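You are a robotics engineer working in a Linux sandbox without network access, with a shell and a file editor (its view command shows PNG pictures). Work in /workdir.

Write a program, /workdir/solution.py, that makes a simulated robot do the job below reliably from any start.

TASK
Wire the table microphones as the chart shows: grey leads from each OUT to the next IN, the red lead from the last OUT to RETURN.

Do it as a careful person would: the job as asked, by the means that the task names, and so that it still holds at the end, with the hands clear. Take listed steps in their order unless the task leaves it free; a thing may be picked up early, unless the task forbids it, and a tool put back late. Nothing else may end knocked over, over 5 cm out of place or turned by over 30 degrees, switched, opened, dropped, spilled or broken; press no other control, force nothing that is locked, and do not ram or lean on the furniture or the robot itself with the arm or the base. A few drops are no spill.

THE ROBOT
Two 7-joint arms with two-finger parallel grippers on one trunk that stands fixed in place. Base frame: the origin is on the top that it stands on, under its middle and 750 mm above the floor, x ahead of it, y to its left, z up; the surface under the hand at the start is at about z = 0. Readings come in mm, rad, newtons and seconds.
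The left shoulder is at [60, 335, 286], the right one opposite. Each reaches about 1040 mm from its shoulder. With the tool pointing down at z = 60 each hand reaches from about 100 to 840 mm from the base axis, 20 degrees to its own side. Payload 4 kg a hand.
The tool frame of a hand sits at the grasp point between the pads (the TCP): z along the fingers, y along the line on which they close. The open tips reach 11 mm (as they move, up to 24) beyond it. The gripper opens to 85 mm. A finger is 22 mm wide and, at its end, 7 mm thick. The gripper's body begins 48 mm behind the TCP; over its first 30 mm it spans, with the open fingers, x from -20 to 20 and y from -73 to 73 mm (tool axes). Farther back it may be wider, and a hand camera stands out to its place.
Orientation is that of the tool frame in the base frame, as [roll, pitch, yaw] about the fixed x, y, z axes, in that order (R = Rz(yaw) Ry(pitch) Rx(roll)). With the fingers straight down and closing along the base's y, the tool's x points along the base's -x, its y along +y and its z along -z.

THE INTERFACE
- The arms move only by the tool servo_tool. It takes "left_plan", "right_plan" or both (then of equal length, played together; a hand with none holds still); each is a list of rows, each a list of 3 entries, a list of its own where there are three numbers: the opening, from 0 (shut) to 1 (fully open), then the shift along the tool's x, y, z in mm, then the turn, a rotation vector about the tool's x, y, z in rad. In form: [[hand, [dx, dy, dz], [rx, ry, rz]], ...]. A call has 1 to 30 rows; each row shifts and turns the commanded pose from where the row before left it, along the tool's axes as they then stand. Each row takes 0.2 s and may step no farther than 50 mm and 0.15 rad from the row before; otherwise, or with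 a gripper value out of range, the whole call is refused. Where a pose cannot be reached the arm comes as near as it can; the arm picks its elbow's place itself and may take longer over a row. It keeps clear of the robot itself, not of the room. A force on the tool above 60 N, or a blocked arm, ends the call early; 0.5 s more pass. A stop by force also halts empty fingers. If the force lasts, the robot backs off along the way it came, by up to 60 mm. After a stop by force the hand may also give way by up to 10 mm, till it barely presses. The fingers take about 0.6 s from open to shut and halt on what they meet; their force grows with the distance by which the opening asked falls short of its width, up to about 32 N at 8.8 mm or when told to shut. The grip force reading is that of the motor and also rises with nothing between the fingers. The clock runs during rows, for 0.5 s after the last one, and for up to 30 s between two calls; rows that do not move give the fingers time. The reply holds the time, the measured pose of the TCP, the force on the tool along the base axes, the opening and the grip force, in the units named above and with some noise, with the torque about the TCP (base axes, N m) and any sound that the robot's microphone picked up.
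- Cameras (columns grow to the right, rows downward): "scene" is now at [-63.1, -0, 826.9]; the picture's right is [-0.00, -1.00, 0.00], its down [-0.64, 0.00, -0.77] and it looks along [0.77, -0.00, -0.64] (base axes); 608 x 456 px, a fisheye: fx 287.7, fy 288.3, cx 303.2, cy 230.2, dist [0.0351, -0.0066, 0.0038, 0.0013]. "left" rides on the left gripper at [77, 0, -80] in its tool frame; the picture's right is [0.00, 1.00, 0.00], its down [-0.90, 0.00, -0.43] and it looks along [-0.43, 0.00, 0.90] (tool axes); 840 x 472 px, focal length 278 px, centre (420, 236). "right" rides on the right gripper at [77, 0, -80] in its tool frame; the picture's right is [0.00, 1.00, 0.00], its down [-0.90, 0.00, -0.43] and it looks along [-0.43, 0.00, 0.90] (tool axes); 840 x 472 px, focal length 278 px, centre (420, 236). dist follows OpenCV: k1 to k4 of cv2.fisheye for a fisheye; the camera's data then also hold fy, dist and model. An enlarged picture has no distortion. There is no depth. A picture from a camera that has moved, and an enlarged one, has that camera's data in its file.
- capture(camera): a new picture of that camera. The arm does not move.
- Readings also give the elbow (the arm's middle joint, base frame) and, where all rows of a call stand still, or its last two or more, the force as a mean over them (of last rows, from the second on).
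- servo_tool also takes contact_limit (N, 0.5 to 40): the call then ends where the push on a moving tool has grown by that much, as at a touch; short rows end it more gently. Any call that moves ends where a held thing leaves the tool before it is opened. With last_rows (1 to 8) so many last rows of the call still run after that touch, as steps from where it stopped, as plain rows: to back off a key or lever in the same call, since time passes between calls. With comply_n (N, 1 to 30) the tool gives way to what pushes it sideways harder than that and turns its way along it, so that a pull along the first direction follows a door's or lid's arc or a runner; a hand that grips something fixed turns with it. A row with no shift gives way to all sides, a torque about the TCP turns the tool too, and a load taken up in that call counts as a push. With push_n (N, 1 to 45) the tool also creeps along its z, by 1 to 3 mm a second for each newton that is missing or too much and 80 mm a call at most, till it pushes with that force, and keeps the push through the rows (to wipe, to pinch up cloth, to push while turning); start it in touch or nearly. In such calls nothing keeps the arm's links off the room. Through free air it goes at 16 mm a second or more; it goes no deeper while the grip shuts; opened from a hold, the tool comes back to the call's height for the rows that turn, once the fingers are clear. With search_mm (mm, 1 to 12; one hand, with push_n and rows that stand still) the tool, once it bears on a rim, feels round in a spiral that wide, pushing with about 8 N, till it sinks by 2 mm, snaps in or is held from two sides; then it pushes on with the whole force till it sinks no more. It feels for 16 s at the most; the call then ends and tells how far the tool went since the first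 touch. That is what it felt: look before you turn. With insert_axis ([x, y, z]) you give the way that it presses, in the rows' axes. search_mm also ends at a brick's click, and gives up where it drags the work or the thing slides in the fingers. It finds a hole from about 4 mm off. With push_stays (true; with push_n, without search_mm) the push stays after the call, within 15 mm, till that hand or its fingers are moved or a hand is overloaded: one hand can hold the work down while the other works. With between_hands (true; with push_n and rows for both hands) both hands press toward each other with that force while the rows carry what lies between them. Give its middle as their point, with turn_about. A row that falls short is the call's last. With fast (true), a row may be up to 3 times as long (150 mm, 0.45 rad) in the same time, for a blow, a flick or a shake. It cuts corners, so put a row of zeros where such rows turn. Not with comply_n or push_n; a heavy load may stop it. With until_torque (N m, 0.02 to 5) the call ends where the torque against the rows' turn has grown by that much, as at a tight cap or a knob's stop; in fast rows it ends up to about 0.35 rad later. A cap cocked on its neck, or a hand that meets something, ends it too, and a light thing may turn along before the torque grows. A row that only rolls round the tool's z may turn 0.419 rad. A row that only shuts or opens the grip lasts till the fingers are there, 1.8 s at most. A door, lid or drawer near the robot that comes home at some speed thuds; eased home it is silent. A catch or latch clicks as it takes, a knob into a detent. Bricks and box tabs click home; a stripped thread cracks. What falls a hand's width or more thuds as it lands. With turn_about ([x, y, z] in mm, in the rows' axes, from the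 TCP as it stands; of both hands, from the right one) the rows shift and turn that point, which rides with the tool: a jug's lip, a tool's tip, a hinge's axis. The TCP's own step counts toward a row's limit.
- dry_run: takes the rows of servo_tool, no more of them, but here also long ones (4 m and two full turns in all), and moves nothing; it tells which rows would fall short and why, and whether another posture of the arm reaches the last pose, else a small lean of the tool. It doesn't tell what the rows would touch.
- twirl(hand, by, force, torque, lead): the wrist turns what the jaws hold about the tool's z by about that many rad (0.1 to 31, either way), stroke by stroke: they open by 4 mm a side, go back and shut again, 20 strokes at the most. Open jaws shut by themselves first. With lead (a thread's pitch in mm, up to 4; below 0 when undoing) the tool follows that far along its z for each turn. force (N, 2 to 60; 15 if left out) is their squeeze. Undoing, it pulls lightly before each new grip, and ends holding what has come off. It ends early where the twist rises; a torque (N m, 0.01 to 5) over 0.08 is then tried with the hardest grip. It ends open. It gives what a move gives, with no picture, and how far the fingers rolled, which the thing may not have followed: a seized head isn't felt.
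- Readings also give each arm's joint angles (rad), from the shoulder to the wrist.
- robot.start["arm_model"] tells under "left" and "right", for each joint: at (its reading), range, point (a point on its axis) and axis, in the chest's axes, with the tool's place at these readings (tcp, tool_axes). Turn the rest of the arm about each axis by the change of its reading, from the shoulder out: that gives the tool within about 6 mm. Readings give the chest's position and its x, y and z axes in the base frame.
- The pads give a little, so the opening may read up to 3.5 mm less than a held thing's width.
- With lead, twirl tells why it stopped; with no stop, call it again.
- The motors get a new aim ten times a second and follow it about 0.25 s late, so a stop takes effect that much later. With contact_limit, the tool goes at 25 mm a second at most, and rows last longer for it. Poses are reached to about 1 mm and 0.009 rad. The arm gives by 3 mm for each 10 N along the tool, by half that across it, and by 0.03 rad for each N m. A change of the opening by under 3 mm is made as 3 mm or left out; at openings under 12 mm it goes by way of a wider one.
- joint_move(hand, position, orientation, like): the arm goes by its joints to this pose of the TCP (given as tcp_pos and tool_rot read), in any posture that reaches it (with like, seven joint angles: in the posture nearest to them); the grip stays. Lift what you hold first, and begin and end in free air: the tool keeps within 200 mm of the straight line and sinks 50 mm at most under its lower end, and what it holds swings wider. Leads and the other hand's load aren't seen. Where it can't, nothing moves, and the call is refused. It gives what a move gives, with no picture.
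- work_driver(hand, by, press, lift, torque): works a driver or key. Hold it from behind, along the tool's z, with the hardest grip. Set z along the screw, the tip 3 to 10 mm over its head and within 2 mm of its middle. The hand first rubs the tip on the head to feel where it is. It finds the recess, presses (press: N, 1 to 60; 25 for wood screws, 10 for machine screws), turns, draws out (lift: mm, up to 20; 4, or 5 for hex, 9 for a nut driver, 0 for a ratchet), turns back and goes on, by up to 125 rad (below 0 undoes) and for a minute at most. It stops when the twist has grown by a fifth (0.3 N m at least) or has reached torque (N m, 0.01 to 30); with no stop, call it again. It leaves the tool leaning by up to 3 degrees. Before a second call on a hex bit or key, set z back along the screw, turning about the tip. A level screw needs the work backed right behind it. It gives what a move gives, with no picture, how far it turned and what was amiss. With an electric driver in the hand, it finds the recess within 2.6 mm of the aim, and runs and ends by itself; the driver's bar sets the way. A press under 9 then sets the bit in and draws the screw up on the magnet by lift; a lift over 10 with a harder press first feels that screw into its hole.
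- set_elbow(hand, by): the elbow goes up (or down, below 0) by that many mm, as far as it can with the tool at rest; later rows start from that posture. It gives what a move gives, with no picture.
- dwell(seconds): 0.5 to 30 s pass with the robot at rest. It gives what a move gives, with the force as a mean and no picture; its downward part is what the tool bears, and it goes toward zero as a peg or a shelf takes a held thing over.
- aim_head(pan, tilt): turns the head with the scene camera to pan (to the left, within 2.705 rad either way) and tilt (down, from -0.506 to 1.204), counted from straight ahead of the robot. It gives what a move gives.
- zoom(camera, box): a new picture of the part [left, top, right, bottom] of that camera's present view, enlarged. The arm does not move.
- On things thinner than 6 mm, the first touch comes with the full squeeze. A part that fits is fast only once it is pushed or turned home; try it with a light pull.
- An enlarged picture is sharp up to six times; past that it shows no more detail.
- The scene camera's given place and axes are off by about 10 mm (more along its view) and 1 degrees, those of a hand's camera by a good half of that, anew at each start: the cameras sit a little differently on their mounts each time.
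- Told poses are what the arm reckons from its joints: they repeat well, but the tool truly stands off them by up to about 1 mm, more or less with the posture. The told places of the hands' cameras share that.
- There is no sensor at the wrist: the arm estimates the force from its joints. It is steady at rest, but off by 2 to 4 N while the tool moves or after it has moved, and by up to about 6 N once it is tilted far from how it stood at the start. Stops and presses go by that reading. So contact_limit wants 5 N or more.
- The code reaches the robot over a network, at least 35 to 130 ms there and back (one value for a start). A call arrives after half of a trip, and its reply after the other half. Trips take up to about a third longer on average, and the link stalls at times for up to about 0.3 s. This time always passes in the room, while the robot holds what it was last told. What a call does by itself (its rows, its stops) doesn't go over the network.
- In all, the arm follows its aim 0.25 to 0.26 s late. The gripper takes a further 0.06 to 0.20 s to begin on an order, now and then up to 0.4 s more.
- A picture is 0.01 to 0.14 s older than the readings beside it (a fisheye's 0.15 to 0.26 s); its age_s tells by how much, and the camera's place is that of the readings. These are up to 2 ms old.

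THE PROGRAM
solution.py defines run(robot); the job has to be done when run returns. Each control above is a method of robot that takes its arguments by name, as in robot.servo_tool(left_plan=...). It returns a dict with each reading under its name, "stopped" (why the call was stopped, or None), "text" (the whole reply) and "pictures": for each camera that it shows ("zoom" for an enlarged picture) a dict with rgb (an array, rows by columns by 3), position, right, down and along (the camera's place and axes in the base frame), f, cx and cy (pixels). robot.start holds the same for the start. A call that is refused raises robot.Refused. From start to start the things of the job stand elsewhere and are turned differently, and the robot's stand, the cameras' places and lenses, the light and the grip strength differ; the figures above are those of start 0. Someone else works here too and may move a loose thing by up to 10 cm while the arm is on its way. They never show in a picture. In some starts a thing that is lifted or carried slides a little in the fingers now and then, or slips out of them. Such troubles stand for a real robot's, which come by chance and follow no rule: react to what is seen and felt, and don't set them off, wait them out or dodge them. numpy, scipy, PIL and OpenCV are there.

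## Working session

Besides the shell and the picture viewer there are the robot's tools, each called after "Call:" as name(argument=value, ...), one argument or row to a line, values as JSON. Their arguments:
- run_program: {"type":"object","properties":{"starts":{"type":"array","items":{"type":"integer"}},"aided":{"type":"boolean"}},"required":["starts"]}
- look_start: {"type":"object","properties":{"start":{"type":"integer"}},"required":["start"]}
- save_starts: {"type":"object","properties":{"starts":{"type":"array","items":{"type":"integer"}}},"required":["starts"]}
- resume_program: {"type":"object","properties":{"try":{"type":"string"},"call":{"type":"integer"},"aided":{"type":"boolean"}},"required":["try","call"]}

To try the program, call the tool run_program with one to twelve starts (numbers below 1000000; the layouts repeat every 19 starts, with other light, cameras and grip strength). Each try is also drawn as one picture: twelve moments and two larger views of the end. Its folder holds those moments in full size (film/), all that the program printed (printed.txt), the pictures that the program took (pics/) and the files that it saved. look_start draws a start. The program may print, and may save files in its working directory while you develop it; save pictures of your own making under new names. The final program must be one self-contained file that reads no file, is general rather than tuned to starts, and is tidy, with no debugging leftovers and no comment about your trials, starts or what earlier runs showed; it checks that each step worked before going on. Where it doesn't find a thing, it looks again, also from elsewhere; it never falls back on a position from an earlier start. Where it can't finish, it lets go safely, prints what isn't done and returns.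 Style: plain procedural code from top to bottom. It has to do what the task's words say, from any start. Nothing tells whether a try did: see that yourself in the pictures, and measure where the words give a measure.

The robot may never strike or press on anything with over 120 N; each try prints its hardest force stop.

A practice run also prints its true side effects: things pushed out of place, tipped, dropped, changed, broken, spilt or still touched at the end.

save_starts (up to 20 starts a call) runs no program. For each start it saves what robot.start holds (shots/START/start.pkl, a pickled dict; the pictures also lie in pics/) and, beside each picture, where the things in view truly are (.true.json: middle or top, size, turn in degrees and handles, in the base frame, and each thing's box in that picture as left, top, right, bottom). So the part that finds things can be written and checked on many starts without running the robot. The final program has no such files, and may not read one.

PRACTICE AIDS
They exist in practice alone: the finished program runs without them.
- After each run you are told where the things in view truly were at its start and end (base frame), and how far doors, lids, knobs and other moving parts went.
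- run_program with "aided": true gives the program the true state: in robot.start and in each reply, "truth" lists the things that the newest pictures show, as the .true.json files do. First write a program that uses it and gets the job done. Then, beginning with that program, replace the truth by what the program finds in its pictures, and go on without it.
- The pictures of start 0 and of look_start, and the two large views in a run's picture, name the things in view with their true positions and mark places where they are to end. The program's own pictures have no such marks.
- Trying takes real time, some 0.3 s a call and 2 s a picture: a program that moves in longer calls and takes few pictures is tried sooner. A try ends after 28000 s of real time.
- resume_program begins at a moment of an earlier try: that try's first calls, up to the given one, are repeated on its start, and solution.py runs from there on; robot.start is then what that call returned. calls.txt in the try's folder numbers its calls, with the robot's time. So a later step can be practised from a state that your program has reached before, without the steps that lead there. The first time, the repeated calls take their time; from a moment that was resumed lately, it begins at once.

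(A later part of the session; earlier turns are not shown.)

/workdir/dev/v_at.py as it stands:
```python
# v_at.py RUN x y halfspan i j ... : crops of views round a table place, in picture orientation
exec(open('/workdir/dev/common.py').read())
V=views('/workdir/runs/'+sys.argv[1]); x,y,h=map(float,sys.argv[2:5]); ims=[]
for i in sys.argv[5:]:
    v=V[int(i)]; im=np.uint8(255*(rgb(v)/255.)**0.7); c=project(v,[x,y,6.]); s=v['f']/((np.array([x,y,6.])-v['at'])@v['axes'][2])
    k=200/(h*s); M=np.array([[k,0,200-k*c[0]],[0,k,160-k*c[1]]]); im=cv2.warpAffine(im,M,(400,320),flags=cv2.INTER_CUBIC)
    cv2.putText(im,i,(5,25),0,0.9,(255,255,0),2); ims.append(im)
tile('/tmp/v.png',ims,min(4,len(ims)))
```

Call:
run_program(
  starts=[38,39,40,41,42,43,44,45,46,47,48,49],
)

```text
start 38: the program ran to its end; ended at 424 s after 253 calls; force stops 0; side effects: none; picture: runs/031_start38/film.png
truly, at the start (base frame, mm): short grey lead middle [541.0, 98.0, 3.0]; grey plug middle [591.0, 24.0, 7.0], turned -176.0 degrees; grey plug middle [501.0, 18.0, 7.0], turned -176.0 degrees; short grey lead middle [387.0, 139.0, 3.0]; grey plug middle [466.0, 96.0, 7.0], turned -149.0 degrees; grey plug middle [389.0, 49.0, 7.0], turned -149.0 degrees; short grey lead middle [200.0, 137.0, 3.0]; grey plug middle [243.0, 61.0, 7.0], turned -178.0 degrees; grey plug middle [153.0, 58.0, 7.0], turned -178.0 degrees; long red lead middle [459.0, 207.0, 2.0]; red plug middle [754.0, 43.0, 7.0], turned 172.0 degrees; red plug middle [130.0, 131.0, 7.0], turned 172.0 degrees; wiring chart middle [376.0, -333.0, 133.0], turned 179.0 degrees; yellow table microphone middle [467.0, -134.0, 126.0], turned 172.0 degrees; green table microphone middle [296.0, -133.0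, 126.0], turned 179.0 degrees; control unit middle [671.0, -149.0, 39.0], turned -170.0 degrees
truly, at the end (base frame, mm): short grey lead middle [570.0, 13.0, 20.0]; grey plug middle [619.0, -81.0, 30.0], turned -170.0 degrees; grey plug middle [512.0, -45.0, 30.0], turned 173.0 degrees; short grey lead middle [393.0, 38.0, 20.0]; grey plug middle [447.0, -37.0, 30.0], turned 173.0 degrees; grey plug middle [331.0, -40.0, 30.0], turned 179.0 degrees; short grey lead middle [233.0, 39.0, 21.0]; grey plug middle [264.0, -38.0, 30.0], turned 179.0 degrees; grey plug middle [182.0, -37.0, 30.0], turned 173.0 degrees; long red lead middle [428.0, 110.0, 7.0]; red plug middle [697.0, -67.0, 30.0], turned -170.0 degrees; red plug middle [117.0, -29.0, 30.0], turned 173.0 degrees; wiring chart middle [376.0, -333.0, 133.0], turned 179.0 degrees; yellow table microphone middle [467.0, -134.0, 126.0], turned 173.0 degrees
All eight plugs are in.
real 542 cpu 71

start 39: the program ran to its end; ended at 409 s after 236 calls; force stops 0; side effects: none; picture: runs/031_start39/film.png
truly, at the start (base frame, mm): short grey lead middle [585.0, 112.0, 3.0]; grey plug middle [607.0, 26.0, 7.0], turned 164.0 degrees; grey plug middle [520.0, 50.0, 7.0], turned 164.0 degrees; short grey lead middle [409.0, 91.0, 3.0]; grey plug middle [451.0, 12.0, 7.0], turned 178.0 degrees; grey plug middle [361.0, 15.0, 7.0], turned 178.0 degrees; short grey lead middle [173.0, 113.0, 3.0]; grey plug middle [242.0, 56.0, 7.0], turned -159.0 degrees; grey plug middle [158.0, 25.0, 7.0], turned -159.0 degrees; long red lead middle [442.0, 249.0, 2.0]; red plug middle [766.0, 155.0, 7.0], turned -175.0 degrees; red plug middle [138.0, 102.0, 7.0], turned -175.0 degrees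; wiring chart middle [397.0, -339.0, 133.0], turned -180.0 degrees; yellow table microphone middle [480.0, -149.0, 126.0], turned -179.0 degrees; green table microphone middle [307.0, -144.0, 126.0], turned -179.0 degrees; control unit middle [678.0, -145.0, 39.0], turned -165.0 degrees
truly, at the end (base frame, mm): short grey lead middle [562.0, 8.0, 20.0]; grey plug middle [620.0, -81.0, 30.0], turned -165.0 degrees; grey plug middle [512.0, -55.0, 30.0], turned -179.0 degrees; short grey lead middle [392.0, 24.0, 20.0]; grey plug middle [446.0, -56.0, 30.0], turned -179.0 degrees; grey plug middle [338.0, -49.0, 30.0], turned -178.0 degrees; short grey lead middle [228.0, 23.0, 20.0]; grey plug middle [272.0, -51.0, 30.0], turned -178.0 degrees; grey plug middle [182.0, -57.0, 30.0], turned 175.0 degrees; long red lead middle [413.0, 110.0, 7.0]; red plug middle [697.0, -60.0, 30.0], turned -165.0 degrees; red plug middle [116.0, -50.0, 30.0], turned 174.0 degrees; wiring chart middle [397.0, -339.0, 133.0], turned -180.0 degrees; yellow table microphone middle [480.0, -149.0, 126.0], turned -179.0 degrees; green table microphone middle [307.0, -144.0, 126.0], turned -178.0 degrees
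All eight plugs are in.
real 509 cpu 69

start 40: the program ran to its end; ended at 916 s after 545 calls; force stops 0; side effects: none; picture: runs/031_start40/film.png
truly, at the start (base frame, mm): short grey lead middle [227.0, 162.0, 3.0]; grey plug middle [278.0, 235.0, 7.0], turned -65.0 degrees; grey plug middle [316.0, 153.0, 7.0], turned -65.0 degrees; short grey lead middle [233.0, 18.0, 3.0]; grey plug middle [314.0, 56.0, 7.0], turned -95.0 degrees; grey plug middle [306.0, -34.0, 7.0], turned -95.0 degrees; short grey lead middle [173.0, -191.0, 3.0]; grey plug middle [254.0, -155.0, 7.0], turned -97.0 degrees; grey plug middle [244.0, -245.0, 7.0], turned -96.0 degrees; long red lead middle [328.0, -108.0, 4.0]; red plug middle [359.0, 211.0, 7.0], turned -85.0 degrees; red plug middle [418.0, -417.0, 7.0], turned -85.0 degrees; green table microphone middle [488.0, -147.0, 126.0], turned -90.0 degrees; control unit middle [488.0, 225.0, 39.0], turned -80.0 degrees; blue table microphone middle [488.0, -322.0, 126.0], turned -89.0 degrees; yellow table microphone middle [477.0, 24.0, 126.0], turned -95.0 degrees
truly, at the end (base frame, mm): short grey lead middle [327.0, 124.0, 21.0]; grey plug middle [420.0, 173.0, 30.0], turned -80.0 degrees; grey plug middle [387.0, 65.0, 30.0], turned -95.0 degrees; short grey lead middle [312.0, -59.0, 21.0]; grey plug middle [381.0, 0.0, 30.0], turned -94.0 degrees; grey plug middle [395.0, -116.0, 30.0], turned -89.0 degrees; short grey lead middle [319.0, -237.0, 21.0]; grey plug middle [397.0, -182.0, 30.0], turned -89.0 degrees; grey plug middle [394.0, -291.0, 30.0], turned -89.0 degrees; long red lead middle [326.0, -78.0, 11.0]; red plug middle [406.0, 252.0, 30.0], turned -80.0 degrees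; red plug middle [395.0, -357.0, 30.0], turned -89.0 degrees; blue table microphone middle [489.0, -322.0, 126.0], turned -89.0 degrees; control unit middle [488.0, 226.0, 39.0], turned -80.0 degrees; grooved post middle [430.0, 515.0, 114.0], turned 90.0 degrees; green table microphone middle [490.0, -147.0, 126.0], turned -89.0 degrees
MIC 3 IN - the holding hand did not meet the top of the box
MIC 3 IN - the holding hand did not meet the top of the box
MIC 3 IN - the holding hand did not meet the top of the box
MIC 3 IN - the holding hand did not meet the top of the box
MIC 3 IN - the holding hand did not meet the top of the box
MIC 3 IN - the holding hand did not meet the top of the box
MIC 3 IN - the holding hand did not meet the top of the box
MIC 3 IN - the holding hand did not meet the top of the box
MIC 3 IN - the holding hand did not meet the top of the box
MIC 3 IN - the holding hand did not meet the top of the box
MIC 3 IN - the holding hand did not meet the top of the box
MIC 3 IN - the holding hand did not meet the top of the box
MIC 1 OUT - another lead lies over the plug
All eight plugs are in.
real 873 cpu 141

start 41: the program ran to its end; ended at 417 s after 258 calls; force stops 0; side effects: none; picture: runs/031_start41/film.png
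truly, at the start (base frame, mm): short grey lead middle [646.0, 109.0, 3.0]; grey plug middle [638.0, 20.0, 7.0], turned 145.0 degrees; grey plug middle [565.0, 73.0, 7.0], turned 145.0 degrees; short grey lead middle [405.0, 99.0, 3.0]; grey plug middle [416.0, 10.0, 7.0], turned 157.0 degrees; grey plug middle [333.0, 46.0, 7.0], turned 157.0 degrees; short grey lead middle [198.0, 156.0, 3.0]; grey plug middle [275.0, 111.0, 7.0], turned -151.0 degrees; grey plug middle [197.0, 67.0, 7.0], turned -151.0 degrees; long red lead middle [417.0, 196.0, 2.0]; red plug middle [703.0, 16.0, 7.0], turned 169.0 degrees; red plug middle [85.0, 138.0, 7.0], turned 169.0 degrees; wiring chart middle [410.0, -331.0, 133.0], turned -179.0 degrees; yellow table microphone middle [489.0, -139.0, 126.0], turned -175.0 degrees; green table microphone middle [303.0, -138.0, 126.0], turned 177.0 degrees; control unit middle [664.0, -130.0, 39.0], turned -180.0 degrees
truly, at the end (base frame, mm): short grey lead middle [568.0, 29.0, 20.0]; grey plug middle [624.0, -53.0, 30.0], turned -179.0 degrees; grey plug middle [514.0, -42.0, 30.0], turned -175.0 degrees; short grey lead middle [394.0, 30.0, 20.0]; grey plug middle [448.0, -48.0, 30.0], turned -175.0 degrees; grey plug middle [342.0, -46.0, 30.0], turned 177.0 degrees; short grey lead middle [231.0, 34.0, 21.0]; grey plug middle [275.0, -42.0, 30.0], turned 177.0 degrees; grey plug middle [177.0, -43.0, 30.0], turned 174.0 degrees; long red lead middle [416.0, 114.0, 7.0]; red plug middle [704.0, -53.0, 30.0], turned -179.0 degrees; red plug middle [111.0, -36.0, 30.0], turned 174.0 degrees; wiring chart middle [410.0, -331.0, 133.0], turned -179.0 degrees; yellow table microphone middle [490.0, -139.0, 126.0], turned -175.0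 degrees; green table microphone middle [303.0, -138.0, 126.0], turned 177.0 degrees
All eight plugs are in.
real 529 cpu 71

start 42: the program ran to its end; ended at 514 s after 357 calls; force stops 0; side effects: none; picture: runs/031_start42/film.png
truly, at the start (base frame, mm): short grey lead middle [573.0, 80.0, 3.0]; grey plug middle [632.0, 13.0, 7.0], turned -169.0 degrees; grey plug middle [544.0, -4.0, 7.0], turned -169.0 degrees; short grey lead middle [460.0, 127.0, 3.0]; grey plug middle [466.0, 38.0, 7.0], turned 153.0 degrees; grey plug middle [385.0, 78.0, 7.0], turned 153.0 degrees; short grey lead middle [243.0, 161.0, 4.0]; grey plug middle [311.0, 102.0, 7.0], turned -160.0 degrees; grey plug middle [226.0, 73.0, 7.0], turned -161.0 degrees; long red lead middle [419.0, 162.0, 3.0]; red plug middle [737.0, 47.0, 7.0], turned -179.0 degrees; red plug middle [107.0, 34.0, 7.0], turned -179.0 degrees; wiring chart middle [400.0, -335.0, 133.0], turned 180.0 degrees; yellow table microphone middle [469.0, -147.0, 126.0], turned 178.0 degrees; green table microphone middle [289.0, -144.0, 126.0], turned 174.0 degrees; control unit middle [656.0, -122.0, 39.0], turned -178.0 degrees
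truly, at the end (base frame, mm): short grey lead middle [558.0, 26.0, 20.0]; grey plug middle [613.0, -47.0, 30.0], turned -177.0 degrees; grey plug middle [506.0, -54.0, 30.0], turned 178.0 degrees; short grey lead middle [390.0, 24.0, 20.0]; grey plug middle [440.0, -52.0, 30.0], turned 178.0 degrees; grey plug middle [331.0, -53.0, 30.0], turned 174.0 degrees; short grey lead middle [230.0, 25.0, 14.0]; grey plug middle [266.0, -46.0, 30.0], turned 175.0 degrees; grey plug middle [178.0, -54.0, 30.0], turned 169.0 degrees; long red lead middle [430.0, 81.0, 8.0]; red plug middle [692.0, -44.0, 30.0], turned -177.0 degrees; red plug middle [113.0, -41.0, 30.0], turned 169.0 degrees; wiring chart middle [400.0, -335.0, 133.0], turned 180.0 degrees; yellow table microphone middle [470.0, -147.0, 126.0], turned 178.0 degrees; green table microphone middle [290.0, -143.0, 126.0], turned 174.0 degrees
All eight plugs are in.
real 669 cpu 101

start 43: the program ran to its end; ended at 436 s after 285 calls; force stops 0; side effects: none; picture: runs/031_start43/film.png
truly, at the start (base frame, mm): short grey lead middle [644.0, 84.0, 3.0]; grey plug middle [669.0, -2.0, 7.0], turned 166.0 degrees; grey plug middle [582.0, 19.0, 7.0], turned 166.0 degrees; short grey lead middle [426.0, 162.0, 3.0]; grey plug middle [464.0, 81.0, 7.0], turned 175.0 degrees; grey plug middle [374.0, 88.0, 7.0], turned 175.0 degrees; short grey lead middle [161.0, 95.0, 3.0]; grey plug middle [228.0, 39.0, 7.0], turned -157.0 degrees; grey plug middle [145.0, 4.0, 7.0], turned -157.0 degrees; long red lead middle [417.0, 199.0, 2.0]; red plug middle [725.0, 63.0, 7.0], turned 177.0 degrees; red plug middle [96.0, 93.0, 7.0], turned 177.0 degrees; wiring chart middle [413.0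, -331.0, 133.0], turned 179.0 degrees; yellow table microphone middle [456.0, -140.0, 126.0], turned -176.0 degrees; green table microphone middle [297.0, -134.0, 126.0], turned -177.0 degrees; control unit middle [650.0, -137.0, 39.0], turned -169.0 degrees
truly, at the end (base frame, mm): short grey lead middle [535.0, 20.0, 20.0]; grey plug middle [597.0, -69.0, 30.0], turned -169.0 degrees; grey plug middle [481.0, -43.0, 30.0], turned -176.0 degrees; short grey lead middle [368.0, 33.0, 20.0]; grey plug middle [415.0, -48.0, 30.0], turned -175.0 degrees; grey plug middle [325.0, -39.0, 30.0], turned -177.0 degrees; short grey lead middle [222.0, 27.0, 20.0]; grey plug middle [259.0, -42.0, 30.0], turned -177.0 degrees; grey plug middle [175.0, -57.0, 30.0], turned 172.0 degrees; long red lead middle [407.0, 115.0, 7.0]; red plug middle [676.0, -54.0, 30.0], turned -169.0 degrees; red plug middle [109.0, -48.0, 30.0], turned 172.0 degrees; wiring chart middle [413.0, -331.0, 133.0], turned 179.0 degrees; yellow table microphone middle [456.0, -140.0, 126.0], turned -175.0 degrees
All eight plugs are in.
real 563 cpu 75

start 44: the program ran to its end; ended at 394 s after 238 calls; force stops 0; side effects: none; picture: runs/031_start44/film.png
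truly, at the start (base frame, mm): short grey lead middle [583.0, 114.0, 3.0]; grey plug middle [618.0, 32.0, 7.0], turned 173.0 degrees; grey plug middle [529.0, 43.0, 7.0], turned 173.0 degrees; short grey lead middle [452.0, 141.0, 4.0]; grey plug middle [454.0, 49.0, 7.0], turned 153.0 degrees; grey plug middle [378.0, 97.0, 7.0], turned 153.0 degrees; short grey lead middle [258.0, 80.0, 3.0]; grey plug middle [300.0, 1.0, 7.0], turned 178.0 degrees; grey plug middle [210.0, 5.0, 7.0], turned 178.0 degrees; long red lead middle [383.0, 159.0, 3.0]; red plug middle [687.0, 17.0, 7.0], turned 176.0 degrees; red plug middle [58.0, 58.0, 7.0], turned 176.0 degrees; wiring chart middle [400.0, -335.0, 133.0], turned 180.0 degrees; yellow table microphone middle [475.0, -151.0, 126.0], turned 176.0 degrees; green table microphone middle [320.0, -131.0, 126.0], turned -177.0 degrees; control unit middle [645.0, -129.0, 39.0], turned -175.0 degrees
truly, at the end (base frame, mm): short grey lead middle [556.0, 20.0, 20.0]; grey plug middle [600.0, -56.0, 30.0], turned -175.0 degrees; grey plug middle [514.0, -59.0, 30.0], turned 177.0 degrees; short grey lead middle [403.0, 30.0, 15.0]; grey plug middle [448.0, -55.0, 30.0], turned 176.0 degrees; grey plug middle [349.0, -36.0, 30.0], turned -178.0 degrees; short grey lead middle [231.0, 36.0, 20.0]; grey plug middle [283.0, -39.0, 30.0], turned -177.0 degrees; grey plug middle [182.0, -43.0, 30.0], turned 179.0 degrees; long red lead middle [368.0, 75.0, 8.0]; red plug middle [680.0, -49.0, 30.0], turned -175.0 degrees; red plug middle [116.0, -42.0, 30.0], turned 179.0 degrees; wiring chart middle [400.0, -335.0, 133.0], turned 180.0 degrees; yellow table microphone middle [475.0, -151.0, 126.0], turned 176.0 degrees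; green table microphone middle [320.0, -131.0, 126.0], turned -177.0 degrees
All eight plugs are in.
real 520 cpu 64

start 45: the program ran to its end; ended at 454 s after 292 calls; force stops 0; side effects: none; picture: runs/031_start45/film.png
truly, at the start (base frame, mm): short grey lead middle [625.0, 68.0, 3.0]; grey plug middle [671.0, -9.0, 7.0], turned -179.0 degrees; grey plug middle [581.0, -10.0, 7.0], turned -179.0 degrees; short grey lead middle [415.0, 69.0, 3.0]; grey plug middle [451.0, -12.0, 7.0], turned 174.0 degrees; grey plug middle [362.0, -3.0, 7.0], turned 174.0 degrees; short grey lead middle [266.0, 154.0, 3.0]; grey plug middle [313.0, 78.0, 7.0], turned -178.0 degrees; grey plug middle [223.0, 75.0, 7.0], turned -178.0 degrees; long red lead middle [457.0, 254.0, 2.0]; red plug middle [751.0, 87.0, 7.0], turned 171.0 degrees; red plug middle [128.0, 181.0, 7.0], turned 171.0 degrees; yellow table microphone middle [475.0, -138.0, 126.0], turned 180.0 degrees; wiring chart middle [408.0, -333.0, 133.0], turned 179.0 degrees; green table microphone middle [314.0, -140.0, 126.0], turned -176.0 degrees; control unit middle [648.0, -118.0, 39.0], turned 179.0 degrees
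truly, at the end (base frame, mm): short grey lead middle [559.0, 35.0, 21.0]; grey plug middle [610.0, -40.0, 30.0], turned 179.0 degrees; grey plug middle [508.0, -43.0, 30.0], turned -180.0 degrees; short grey lead middle [389.0, 33.0, 21.0]; grey plug middle [442.0, -43.0, 30.0], turned -180.0 degrees; grey plug middle [341.0, -43.0, 30.0], turned -176.0 degrees; short grey lead middle [224.0, 21.0, 20.0]; grey plug middle [274.0, -48.0, 30.0], turned -176.0 degrees; grey plug middle [179.0, -64.0, 30.0], turned 176.0 degrees; long red lead middle [415.0, 107.0, 7.0]; red plug middle [690.0, -42.0, 30.0], turned 179.0 degrees; red plug middle [113.0, -60.0, 30.0], turned 176.0 degrees; wiring chart middle [408.0, -333.0, 133.0], turned 179.0 degrees; yellow table microphone middle [475.0, -138.0, 126.0], turned -180.0 degrees; green table microphone middle [314.0, -140.0, 126.0], turned -176.0 degrees
All eight plugs are in.
real 589 cpu 85

start 46: the program ran to its end; ended at 420 s after 270 calls; force stops 0; side effects: none; picture: runs/031_start46/film.png
truly, at the start (base frame, mm): short grey lead middle [598.0, 90.0, 3.0]; grey plug middle [663.0, 28.0, 7.0], turned -164.0 degrees; grey plug middle [576.0, 4.0, 7.0], turned -164.0 degrees; short grey lead middle [374.0, 91.0, 3.0]; grey plug middle [448.0, 41.0, 7.0], turned -154.0 degrees; grey plug middle [367.0, 2.0, 7.0], turned -154.0 degrees; short grey lead middle [225.0, 84.0, 3.0]; grey plug middle [286.0, 18.0, 7.0], turned -167.0 degrees; grey plug middle [198.0, -2.0, 7.0], turned -167.0 degrees; long red lead middle [408.0, 187.0, 2.0]; red plug middle [738.0, 116.0, 7.0], turned -171.0 degrees; red plug middle [116.0, 19.0, 7.0], turned -171.0 degrees; green table microphone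 middle [303.0, -138.0, 126.0], turned 180.0 degrees; wiring chart middle [400.0, -335.0, 133.0], turned 180.0 degrees; yellow table microphone middle [475.0, -128.0, 126.0], turned 177.0 degrees; blue table microphone middle [144.0, -144.0, 126.0], turned 173.0 degrees
truly, at the end (base frame, mm): short grey lead middle [580.0, 29.0, 21.0]; grey plug middle [633.0, -57.0, 30.0], turned 174.0 degrees; grey plug middle [513.0, -36.0, 30.0], turned 177.0 degrees; short grey lead middle [391.0, 38.0, 21.0]; grey plug middle [447.0, -33.0, 30.0], turned 177.0 degrees; grey plug middle [336.0, -43.0, 30.0], turned -180.0 degrees; short grey lead middle [231.0, 28.0, 20.0]; grey plug middle [270.0, -44.0, 30.0], turned 180.0 degrees; grey plug middle [188.0, -55.0, 30.0], turned 173.0 degrees; long red lead middle [424.0, 100.0, 7.0]; red plug middle [712.0, -66.0, 30.0], turned 174.0 degrees; red plug middle [123.0, -46.0, 30.0], turned 173.0 degrees; wiring chart middle [400.0, -335.0, 133.0], turned 180.0 degrees; yellow table microphone middle [476.0, -128.0, 126.0], turned 177.0 degrees; green table microphone middle [303.0, -138.0, 126.0], turned -180.0 degrees
All eight plugs are in.
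real 529 cpu 73

start 47: the program ran to its end; ended at 379 s after 233 calls; force stops 0; side effects: none; picture: runs/031_start47/film.png
truly, at the start (base frame, mm): short grey lead middle [535.0, 68.0, 3.0]; grey plug middle [578.0, -11.0, 7.0], turned 179.0 degrees; grey plug middle [488.0, -9.0, 7.0], turned 179.0 degrees; short grey lead middle [363.0, 100.0, 3.0]; grey plug middle [438.0, 51.0, 7.0], turned -153.0 degrees; grey plug middle [357.0, 11.0, 7.0], turned -153.0 degrees; short grey lead middle [212.0, 77.0, 3.0]; grey plug middle [256.0, -1.0, 7.0], turned 179.0 degrees; grey plug middle [166.0, 0.0, 7.0], turned 180.0 degrees; long red lead middle [415.0, 138.0, 2.0]; red plug middle [714.0, -19.0, 7.0], turned 173.0 degrees; red plug middle [88.0, 53.0, 7.0], turned 173.0 degrees; green table microphone middle [309.0, -136.0, 126.0], turned -178.0 degrees; yellow table microphone middle [470.0, -146.0, 126.0], turned 178.0 degrees; wiring chart middle [398.0, -331.0, 133.0], turned 179.0 degrees; blue table microphone middle [154.0, -140.0, 126.0], turned 178.0 degrees
truly, at the end (base frame, mm): short grey lead middle [562.0, 21.0, 21.0]; grey plug middle [613.0, -57.0, 30.0], turned 179.0 degrees; grey plug middle [507.0, -53.0, 30.0], turned 178.0 degrees; short grey lead middle [391.0, 31.0, 21.0]; grey plug middle [441.0, -51.0, 30.0], turned 178.0 degrees; grey plug middle [339.0, -41.0, 30.0], turned -178.0 degrees; short grey lead middle [231.0, 31.0, 21.0]; grey plug middle [272.0, -43.0, 30.0], turned -178.0 degrees; grey plug middle [190.0, -48.0, 30.0], turned 178.0 degrees; long red lead middle [415.0, 103.0, 7.0]; red plug middle [693.0, -58.0, 30.0], turned 179.0 degrees; red plug middle [124.0, -45.0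, 30.0], turned 178.0 degrees; wiring chart middle [398.0, -331.0, 133.0], turned 179.0 degrees; yellow table microphone middle [470.0, -146.0, 126.0], turned 178.0 degrees; green table microphone middle [309.0, -136.0, 126.0], turned -178.0 degrees
All eight plugs are in.
real 503 cpu 65

start 48: the program ran to its end; ended at 477 s after 335 calls; force stops 0; side effects: none; picture: runs/031_start48/film.png
truly, at the start (base frame, mm): short grey lead middle [529.0, 96.0, 5.0]; grey plug middle [593.0, 34.0, 7.0], turned -157.0 degrees; grey plug middle [510.0, -1.0, 7.0], turned -157.0 degrees; short grey lead middle [440.0, 173.0, 3.0]; grey plug middle [474.0, 91.0, 7.0], turned 172.0 degrees; grey plug middle [385.0, 102.0, 7.0], turned 172.0 degrees; short grey lead middle [278.0, 162.0, 4.0]; grey plug middle [295.0, 74.0, 7.0], turned 161.0 degrees; grey plug middle [210.0, 104.0, 7.0], turned 162.0 degrees; long red lead middle [479.0, 99.0, 2.0]; red plug middle [787.0, -39.0, 7.0], turned 177.0 degrees; red plug middle [158.0, -5.0, 7.0], turned 177.0 degrees; yellow table microphone middle [470.0, -141.0, 126.0], turned 172.0 degrees; wiring chart middle [405.0, -334.0, 133.0], turned -179.0 degrees; green table microphone middle [303.0, -138.0, 126.0], turned 180.0 degrees; control unit middle [668.0, -127.0, 39.0], turned 179.0 degrees
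truly, at the end (base frame, mm): short grey lead middle [586.0, 30.0, 22.0]; grey plug middle [630.0, -50.0, 30.0], turned 179.0 degrees; grey plug middle [516.0, -52.0, 30.0], turned 172.0 degrees; short grey lead middle [397.0, 33.0, 22.0]; grey plug middle [450.0, -43.0, 30.0], turned 173.0 degrees; grey plug middle [336.0, -43.0, 30.0], turned 180.0 degrees; short grey lead middle [180.0, -10.0, 29.0]; grey plug middle [269.0, -44.0, 30.0], turned -177.0 degrees; grey plug middle [178.0, -62.0, 30.0], turned 176.0 degrees; long red lead middle [440.0, 78.0, 7.0]; red plug middle [114.0, -53.0, 30.0], turned 171.0 degrees; wiring chart middle [405.0, -334.0, 133.0], turned -179.0 degrees; yellow table microphone middle [471.0, -141.0, 126.0], turned 172.0 degrees; green table microphone middle [303.0, -138.0, 126.0], turned -180.0 degrees
All eight plugs are in.
real 644 cpu 76

start 49: the program ran to its end; ended at 490 s after 274 calls; force stops 0; side effects: none; picture: runs/031_start49/film.png
truly, at the start (base frame, mm): short grey lead middle [217.0, 106.0, 4.0]; grey plug middle [279.0, 166.0, 7.0], turned -82.0 degrees; grey plug middle [309.0, 57.0, 7.0], turned -97.0 degrees; short grey lead middle [247.0, -37.0, 5.0]; grey plug middle [324.0, 10.0, 7.0], turned -88.0 degrees; grey plug middle [325.0, -84.0, 7.0], turned -91.0 degrees; short grey lead middle [237.0, -161.0, 6.0]; grey plug middle [324.0, -132.0, 7.0], turned -99.0 degrees; grey plug middle [303.0, -218.0, 7.0], turned -99.0 degrees; long red lead middle [265.0, 30.0, 2.0]; red plug middle [416.0, 333.0, 7.0], turned -95.0 degrees; red plug middle [363.0, -295.0, 7.0], turned -95.0 degrees; control unit middle [462.0, 221.0, 39.0], turned -90.0 degrees; yellow table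 microphone middle [496.0, 31.0, 126.0], turned -90.0 degrees; green table microphone middle [483.0, -122.0, 126.0], turned -94.0 degrees; blue table microphone middle [492.0, -297.0, 126.0], turned -93.0 degrees
truly, at the end (base frame, mm): short grey lead middle [318.0, 120.0, 21.0]; grey plug middle [385.0, 181.0, 30.0], turned -89.0 degrees; grey plug middle [403.0, 64.0, 30.0], turned -91.0 degrees; short grey lead middle [321.0, -38.0, 20.0]; grey plug middle [403.0, -2.0, 30.0], turned -90.0 degrees; grey plug middle [393.0, -83.0, 30.0], turned -93.0 degrees; short grey lead middle [318.0, -203.0, 20.0]; grey plug middle [389.0, -149.0, 30.0], turned -94.0 degrees; grey plug middle [400.0, -260.0, 30.0], turned -93.0 degrees; long red lead middle [270.0, -14.0, 7.0]; red plug middle [385.0, 261.0, 30.0], turned -90.0 degrees; red plug middle [397.0, -326.0, 30.0], turned -93.0 degrees; blue table microphone middle [493.0, -298.0, 126.0], turned -93.0 degrees; control unit middle [462.0, 221.0, 39.0], turned -90.0 degrees; grooved post middle [430.0, 515.0, 114.0], turned 90.0 degrees; green table microphone middle [485.0, -122.0, 126.0], turned -93.0 degrees
All eight plugs are in.
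real 566 cpu 71
```

```bash
cd /workdir; awk '/> hold_down/,/MISS|push_n/' runs/031_start40/log.txt | cut -c1-190 | head -44; grep -n -B12 "> hold_down" runs/031_start40/log.txt | sed -n 1,13p | cut -c1-190
```

```text
  > hold_down right [488.8 -282.2 90.31 5.51 0 -0.25]
    #29 R 10 contact_limit=6 [489.4 -281.3 106.4] F [0 2 -2] w [0] el [324 -317 614] q [0.07 1.94]   right hand out of reach, approached as far as the arm can: row 4 (row 4: the arm would me
  < hold_down MISS the holding hand did not meet the top of the box
  > hold_down right [488.8 -281.8 90.31 5.51 0 -0.25]
    #43 R 10 contact_limit=6 [488.8 -281.2 108.4] F [-0 2 -1] w [0] el [322 -317 615] q [0.07 1.94]   right hand out of reach, approached as far as the arm can: row 4 (row 4: the arm would m
  < hold_down MISS the holding hand did not meet the top of the box
  > hold_down right [490 -282.1 90.31 5.52 0 -0.25]
    #62 R 10 contact_limit=6 [489 -282.1 97.1] F [0 1 -1] w [0] el [303 -197 602] q [0.52 2.39]   right hand out of reach, approached as far as the arm can: row 7 (row 7: the arm would meet 
  < hold_down MISS the holding hand did not meet the top of the box
  > hold_down right [489 -282.5 90.31 5.51 0 -0.25]
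    #82 R 10 contact_limit=6 [489.7 -284.1 115.8] F [-0 0 -1] w [0] el [299 -219 614] q [0.46 2.31]   right hand out of reach, approached as far as the arm can: row 1 (row 1: the arm would m
  < hold_down MISS the holding hand did not meet the top of the box
  > hold_down right [489.8 -282 90.31 5.52 0 -0.25]
    #101 R 10 contact_limit=6 [490.3 -283.2 104.8] F [1 1 -1] w [0] el [305 -220 610] q [0.44 2.3]   right hand out of reach, approached as far as the arm can: row 5 (row 5: the arm would me
  < hold_down MISS the holding hand did not meet the top of the box
  > hold_down right [489.2 -282.5 90.31 5.51 0 -0.25]
    #123 R 10 contact_limit=6 [489.6 -282.8 112.6] F [0 1 -1] w [0] el [301 -222 614] q [0.44 2.31]   right hand out of reach, approached as far as the arm can: row 3 (row 3: the arm would m
  < hold_down MISS the holding hand did not meet the top of the box
  > hold_down right [489.2 -282.7 90.31 5.51 0 -0.25]
    #142 R 10 contact_limit=6 [489.8 -281.9 99.9] F [0 0 -1] w [0] el [308 -223 608] q [0.43 2.29]   right hand out of reach, approached as far as the arm can: row 6 (row 6: the arm would me
  < hold_down MISS the holding hand did not meet the top of the box
  > hold_down right [489.1 -282.9 90.31 5.51 0 -0.25]
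    #156 R 10 contact_limit=6 [488.6 -283.9 112.3] F [-1 1 -1] w [0] el [301 -226 615] q [0.43 2.29]   right hand out of reach, approached as far as the arm can: row 3 (row 3: the arm would 
  < hold_down MISS the holding hand did not meet the top of the box
  > hold_down right [490.1 -281.9 90.31 5.52 0 -0.25]
    #175 R 10 contact_limit=6 [490.6 -281.8 104.4] F [-3 -0 -2] w [0] el [305 -226 611] q [0.42 2.28]   right hand out of reach, approached as far as the arm can: row 5 (row 5: the arm would
  < hold_down MISS the holding hand did not meet the top of the box
  > hold_down right [488.9 -282.5 90.31 5.51 0 -0.25]
    #194 R 10 contact_limit=6 [488.8 -281.4 111.1] F [-2 0 -1] w [0] el [303 -229 614] q [0.42 2.27]   right hand out of reach, approached as far as the arm can: row 3 (row 3: the arm would 
  < hold_down MISS the holding hand did not meet the top of the box
  > hold_down right [489.9 -281.5 90.31 5.52 0 -0.25]
    #213 R 10 contact_limit=6 [489.6 -281.3 99.2] F [-2 0 -2] w [0] el [309 -229 610] q [0.4 2.27]   right hand out of reach, approached as far as the arm can: row 7 (row 7: the arm would me
  < hold_down MISS the holding hand did not meet the top of the box
  > hold_down right [488.4 -282.2 90.31 5.51 0 -0.25]
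    #232 R 10 contact_limit=6 [488.2 -281.5 115] F [-1 1 -1] w [0] el [311 -288 621] q [0.19 2.06]   right hand out of reach, approached as far as the arm can: row 1 (row 1: the arm would me
  < hold_down MISS the holding hand did not meet the top of the box
  > hold_down right [488.4 -281.8 90.31 5.52 0 -0.25]
    #246 R 10 contact_limit=6 [488.2 -281.8 89.7] F [-2 1 -1] w [0] el [393 -487 489] q [-0.41 1.34] stopped in row 10 (right hand): LIMIT 
    #247 R 5 push_n=36 push_stays=True [488.1 -282 89.5] F [-4 4 37] w [0] el [392 -488 491] q [-0.42 1.34]  
  > hold_down left [438.7 -85.49 91.66 4.72 0.35 0]
    #274 L 10 contact_limit=6 [438.5 -85.9 93.2] F [-2 0 0] w [0] el [253 141 608] q [0.79 -1.74] stopped in row 10 (left hand): LIMIT 
    #275 L 5 push_n=36 push_stays=True [439.6 -87.9 92.8] F [-11 16 34] w [0] el [253 137 607] q [0.81 -1.75]  
  > hold_down right [498.9 -92.02 89.3 5.5 0 0]
    #306 R 9 contact_limit=6 [500 -92.2 89.5] F [-1 0 -0] w [0] el [407 -369 520] q [-0.09 1.11] stopped in row 9 (right hand): LIMIT 
64-    < route ([429.6 261.3 438.2 1.32 -0.01 0],[343.7 -279.6 100 0.04 0.25 0],[343.7 -324.6 80.01 0.02 0.25 0])
65-    > route right ([488.8 -282.2 115.3 5.51 0 -0.25],[488.8 -282.2 90.31 5.51 0 -0.25]) ([429.6 261.3 438.2 1.32 -0.01 0],[343.7 -279.6 100 0.04 0.25 0],[343.7 -324.6 80.01 0.02 0.25 0])
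66-      #24 dry 5 every row is in reach
67-    < route ([428.7 -261.2 440.2 -1.42 0 0],[378.8 -237.2 345.3 -0.6 0 -0.25],[488.8 -282.2 115.3 -0.77 0 -0.25])
68-    #25 dry 11 every row is in reach
69-  < plan_insertion {}
70-  #26 L 20 [345.5 -324.4 79.2] F [-0 -0 0] w [85.2] el [222 -23 448] q [1.16 1.67]  
71-  > measure_box left MIC 3
72-    look 2 measure_box call 27
73-    > fit_box MIC 3 [405.4 -323.6 0.02]
74-    < fit_box [406.6 -323.7 0.02]
75-  #28 R 14 [489.5 -281.3 115.4] F [-1 1 -1] w [0] el [331 -355 607] q [-0.07 1.81]  
76:  > hold_down right [488.8 -282.2 90.31 5.51 0 -0.25]
```

View /workdir/runs/031_start48/film.png

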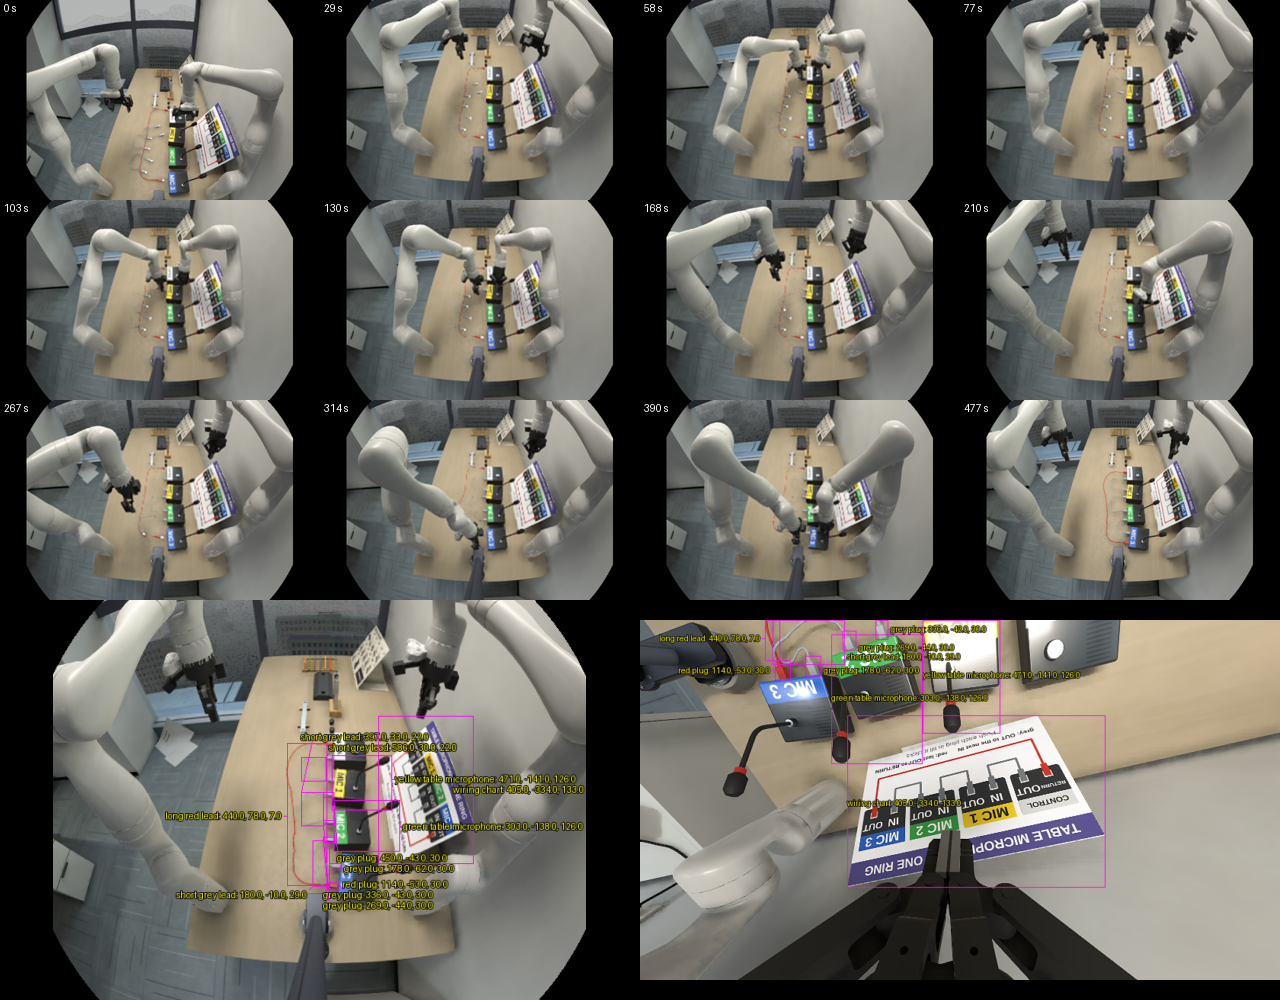

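```bash
cd /workdir; grep "#29 \|#62 \|#243\|#245 \|#244 \|#232 " runs/031_start40/log.txt | cut -c1-420; grep -c "out of reach" runs/0[23][69012]_*/log.txt | grep -v ":0"; grep -h "out of reach" runs/029_*/log.txt runs/03[01]_*/log.txt | grep -v "dry" | grep -v "48[89]\|490" | cut -c1-300 | head -20; python dev/v_at.py 031_start48 220 20 140 $(grep "look.*survey" runs/031_start48/log.txt | awk '{print $2}' | tail -8)
```

```text
    #29 R 10 contact_limit=6 [489.4 -281.3 106.4] F [0 2 -2] w [0] el [324 -317 614] q [0.07 1.94]   right hand out of reach, approached as far as the arm can: row 4 (row 4: the arm would meet the other arm; short by 3.0 mm and 0.0 rad)
    #62 R 10 contact_limit=6 [489 -282.1 97.1] F [0 1 -1] w [0] el [303 -197 602] q [0.52 2.39]   right hand out of reach, approached as far as the arm can: row 7 (row 7: the arm would meet the other arm; short by 4.0 mm and 0.0 rad)
    #232 R 10 contact_limit=6 [488.2 -281.5 115] F [-1 1 -1] w [0] el [311 -288 621] q [0.19 2.06]   right hand out of reach, approached as far as the arm can: row 1 (row 1: the arm would meet the other arm; short by 3.0 mm and 0.0 rad)
  #243 L 20 [339.2 -323.3 79] F [2 1 -0] w [85.2] el [226 -21 448] q [1.14 1.63]  
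  #245 R 8 [489.2 -281.6 114.6] F [-1 -1 -1] w [0] el [381 -477 515] q [-0.4 1.39]  
runs/022_start16/log.txt:1
runs/022_start6/log.txt:1
runs/029_start36/log.txt:1
runs/031_start40/log.txt:12
runs/031_start44/log.txt:1
    #33 L 6 [333.2 -303.4 81.2] F [-1 1 1] w [25.2] el [231 -8 470] q [1.12 1.54]   left hand out of reach, approached as far as the arm can: row 1 (row 1: the arm would meet the other arm; short by 27.0 mm and 0.035 rad)
    #189 L 2 [59.1 62.8 25.7] F [0 1 -1] w [26] el [77 115 647] q [1.52 -2.33]   left hand out of reach, approached as far as the arm can: row 1 (row 1: joint 4 at its end (1 is at the shoulder); short by 3.0 mm and 0.017 rad)
```

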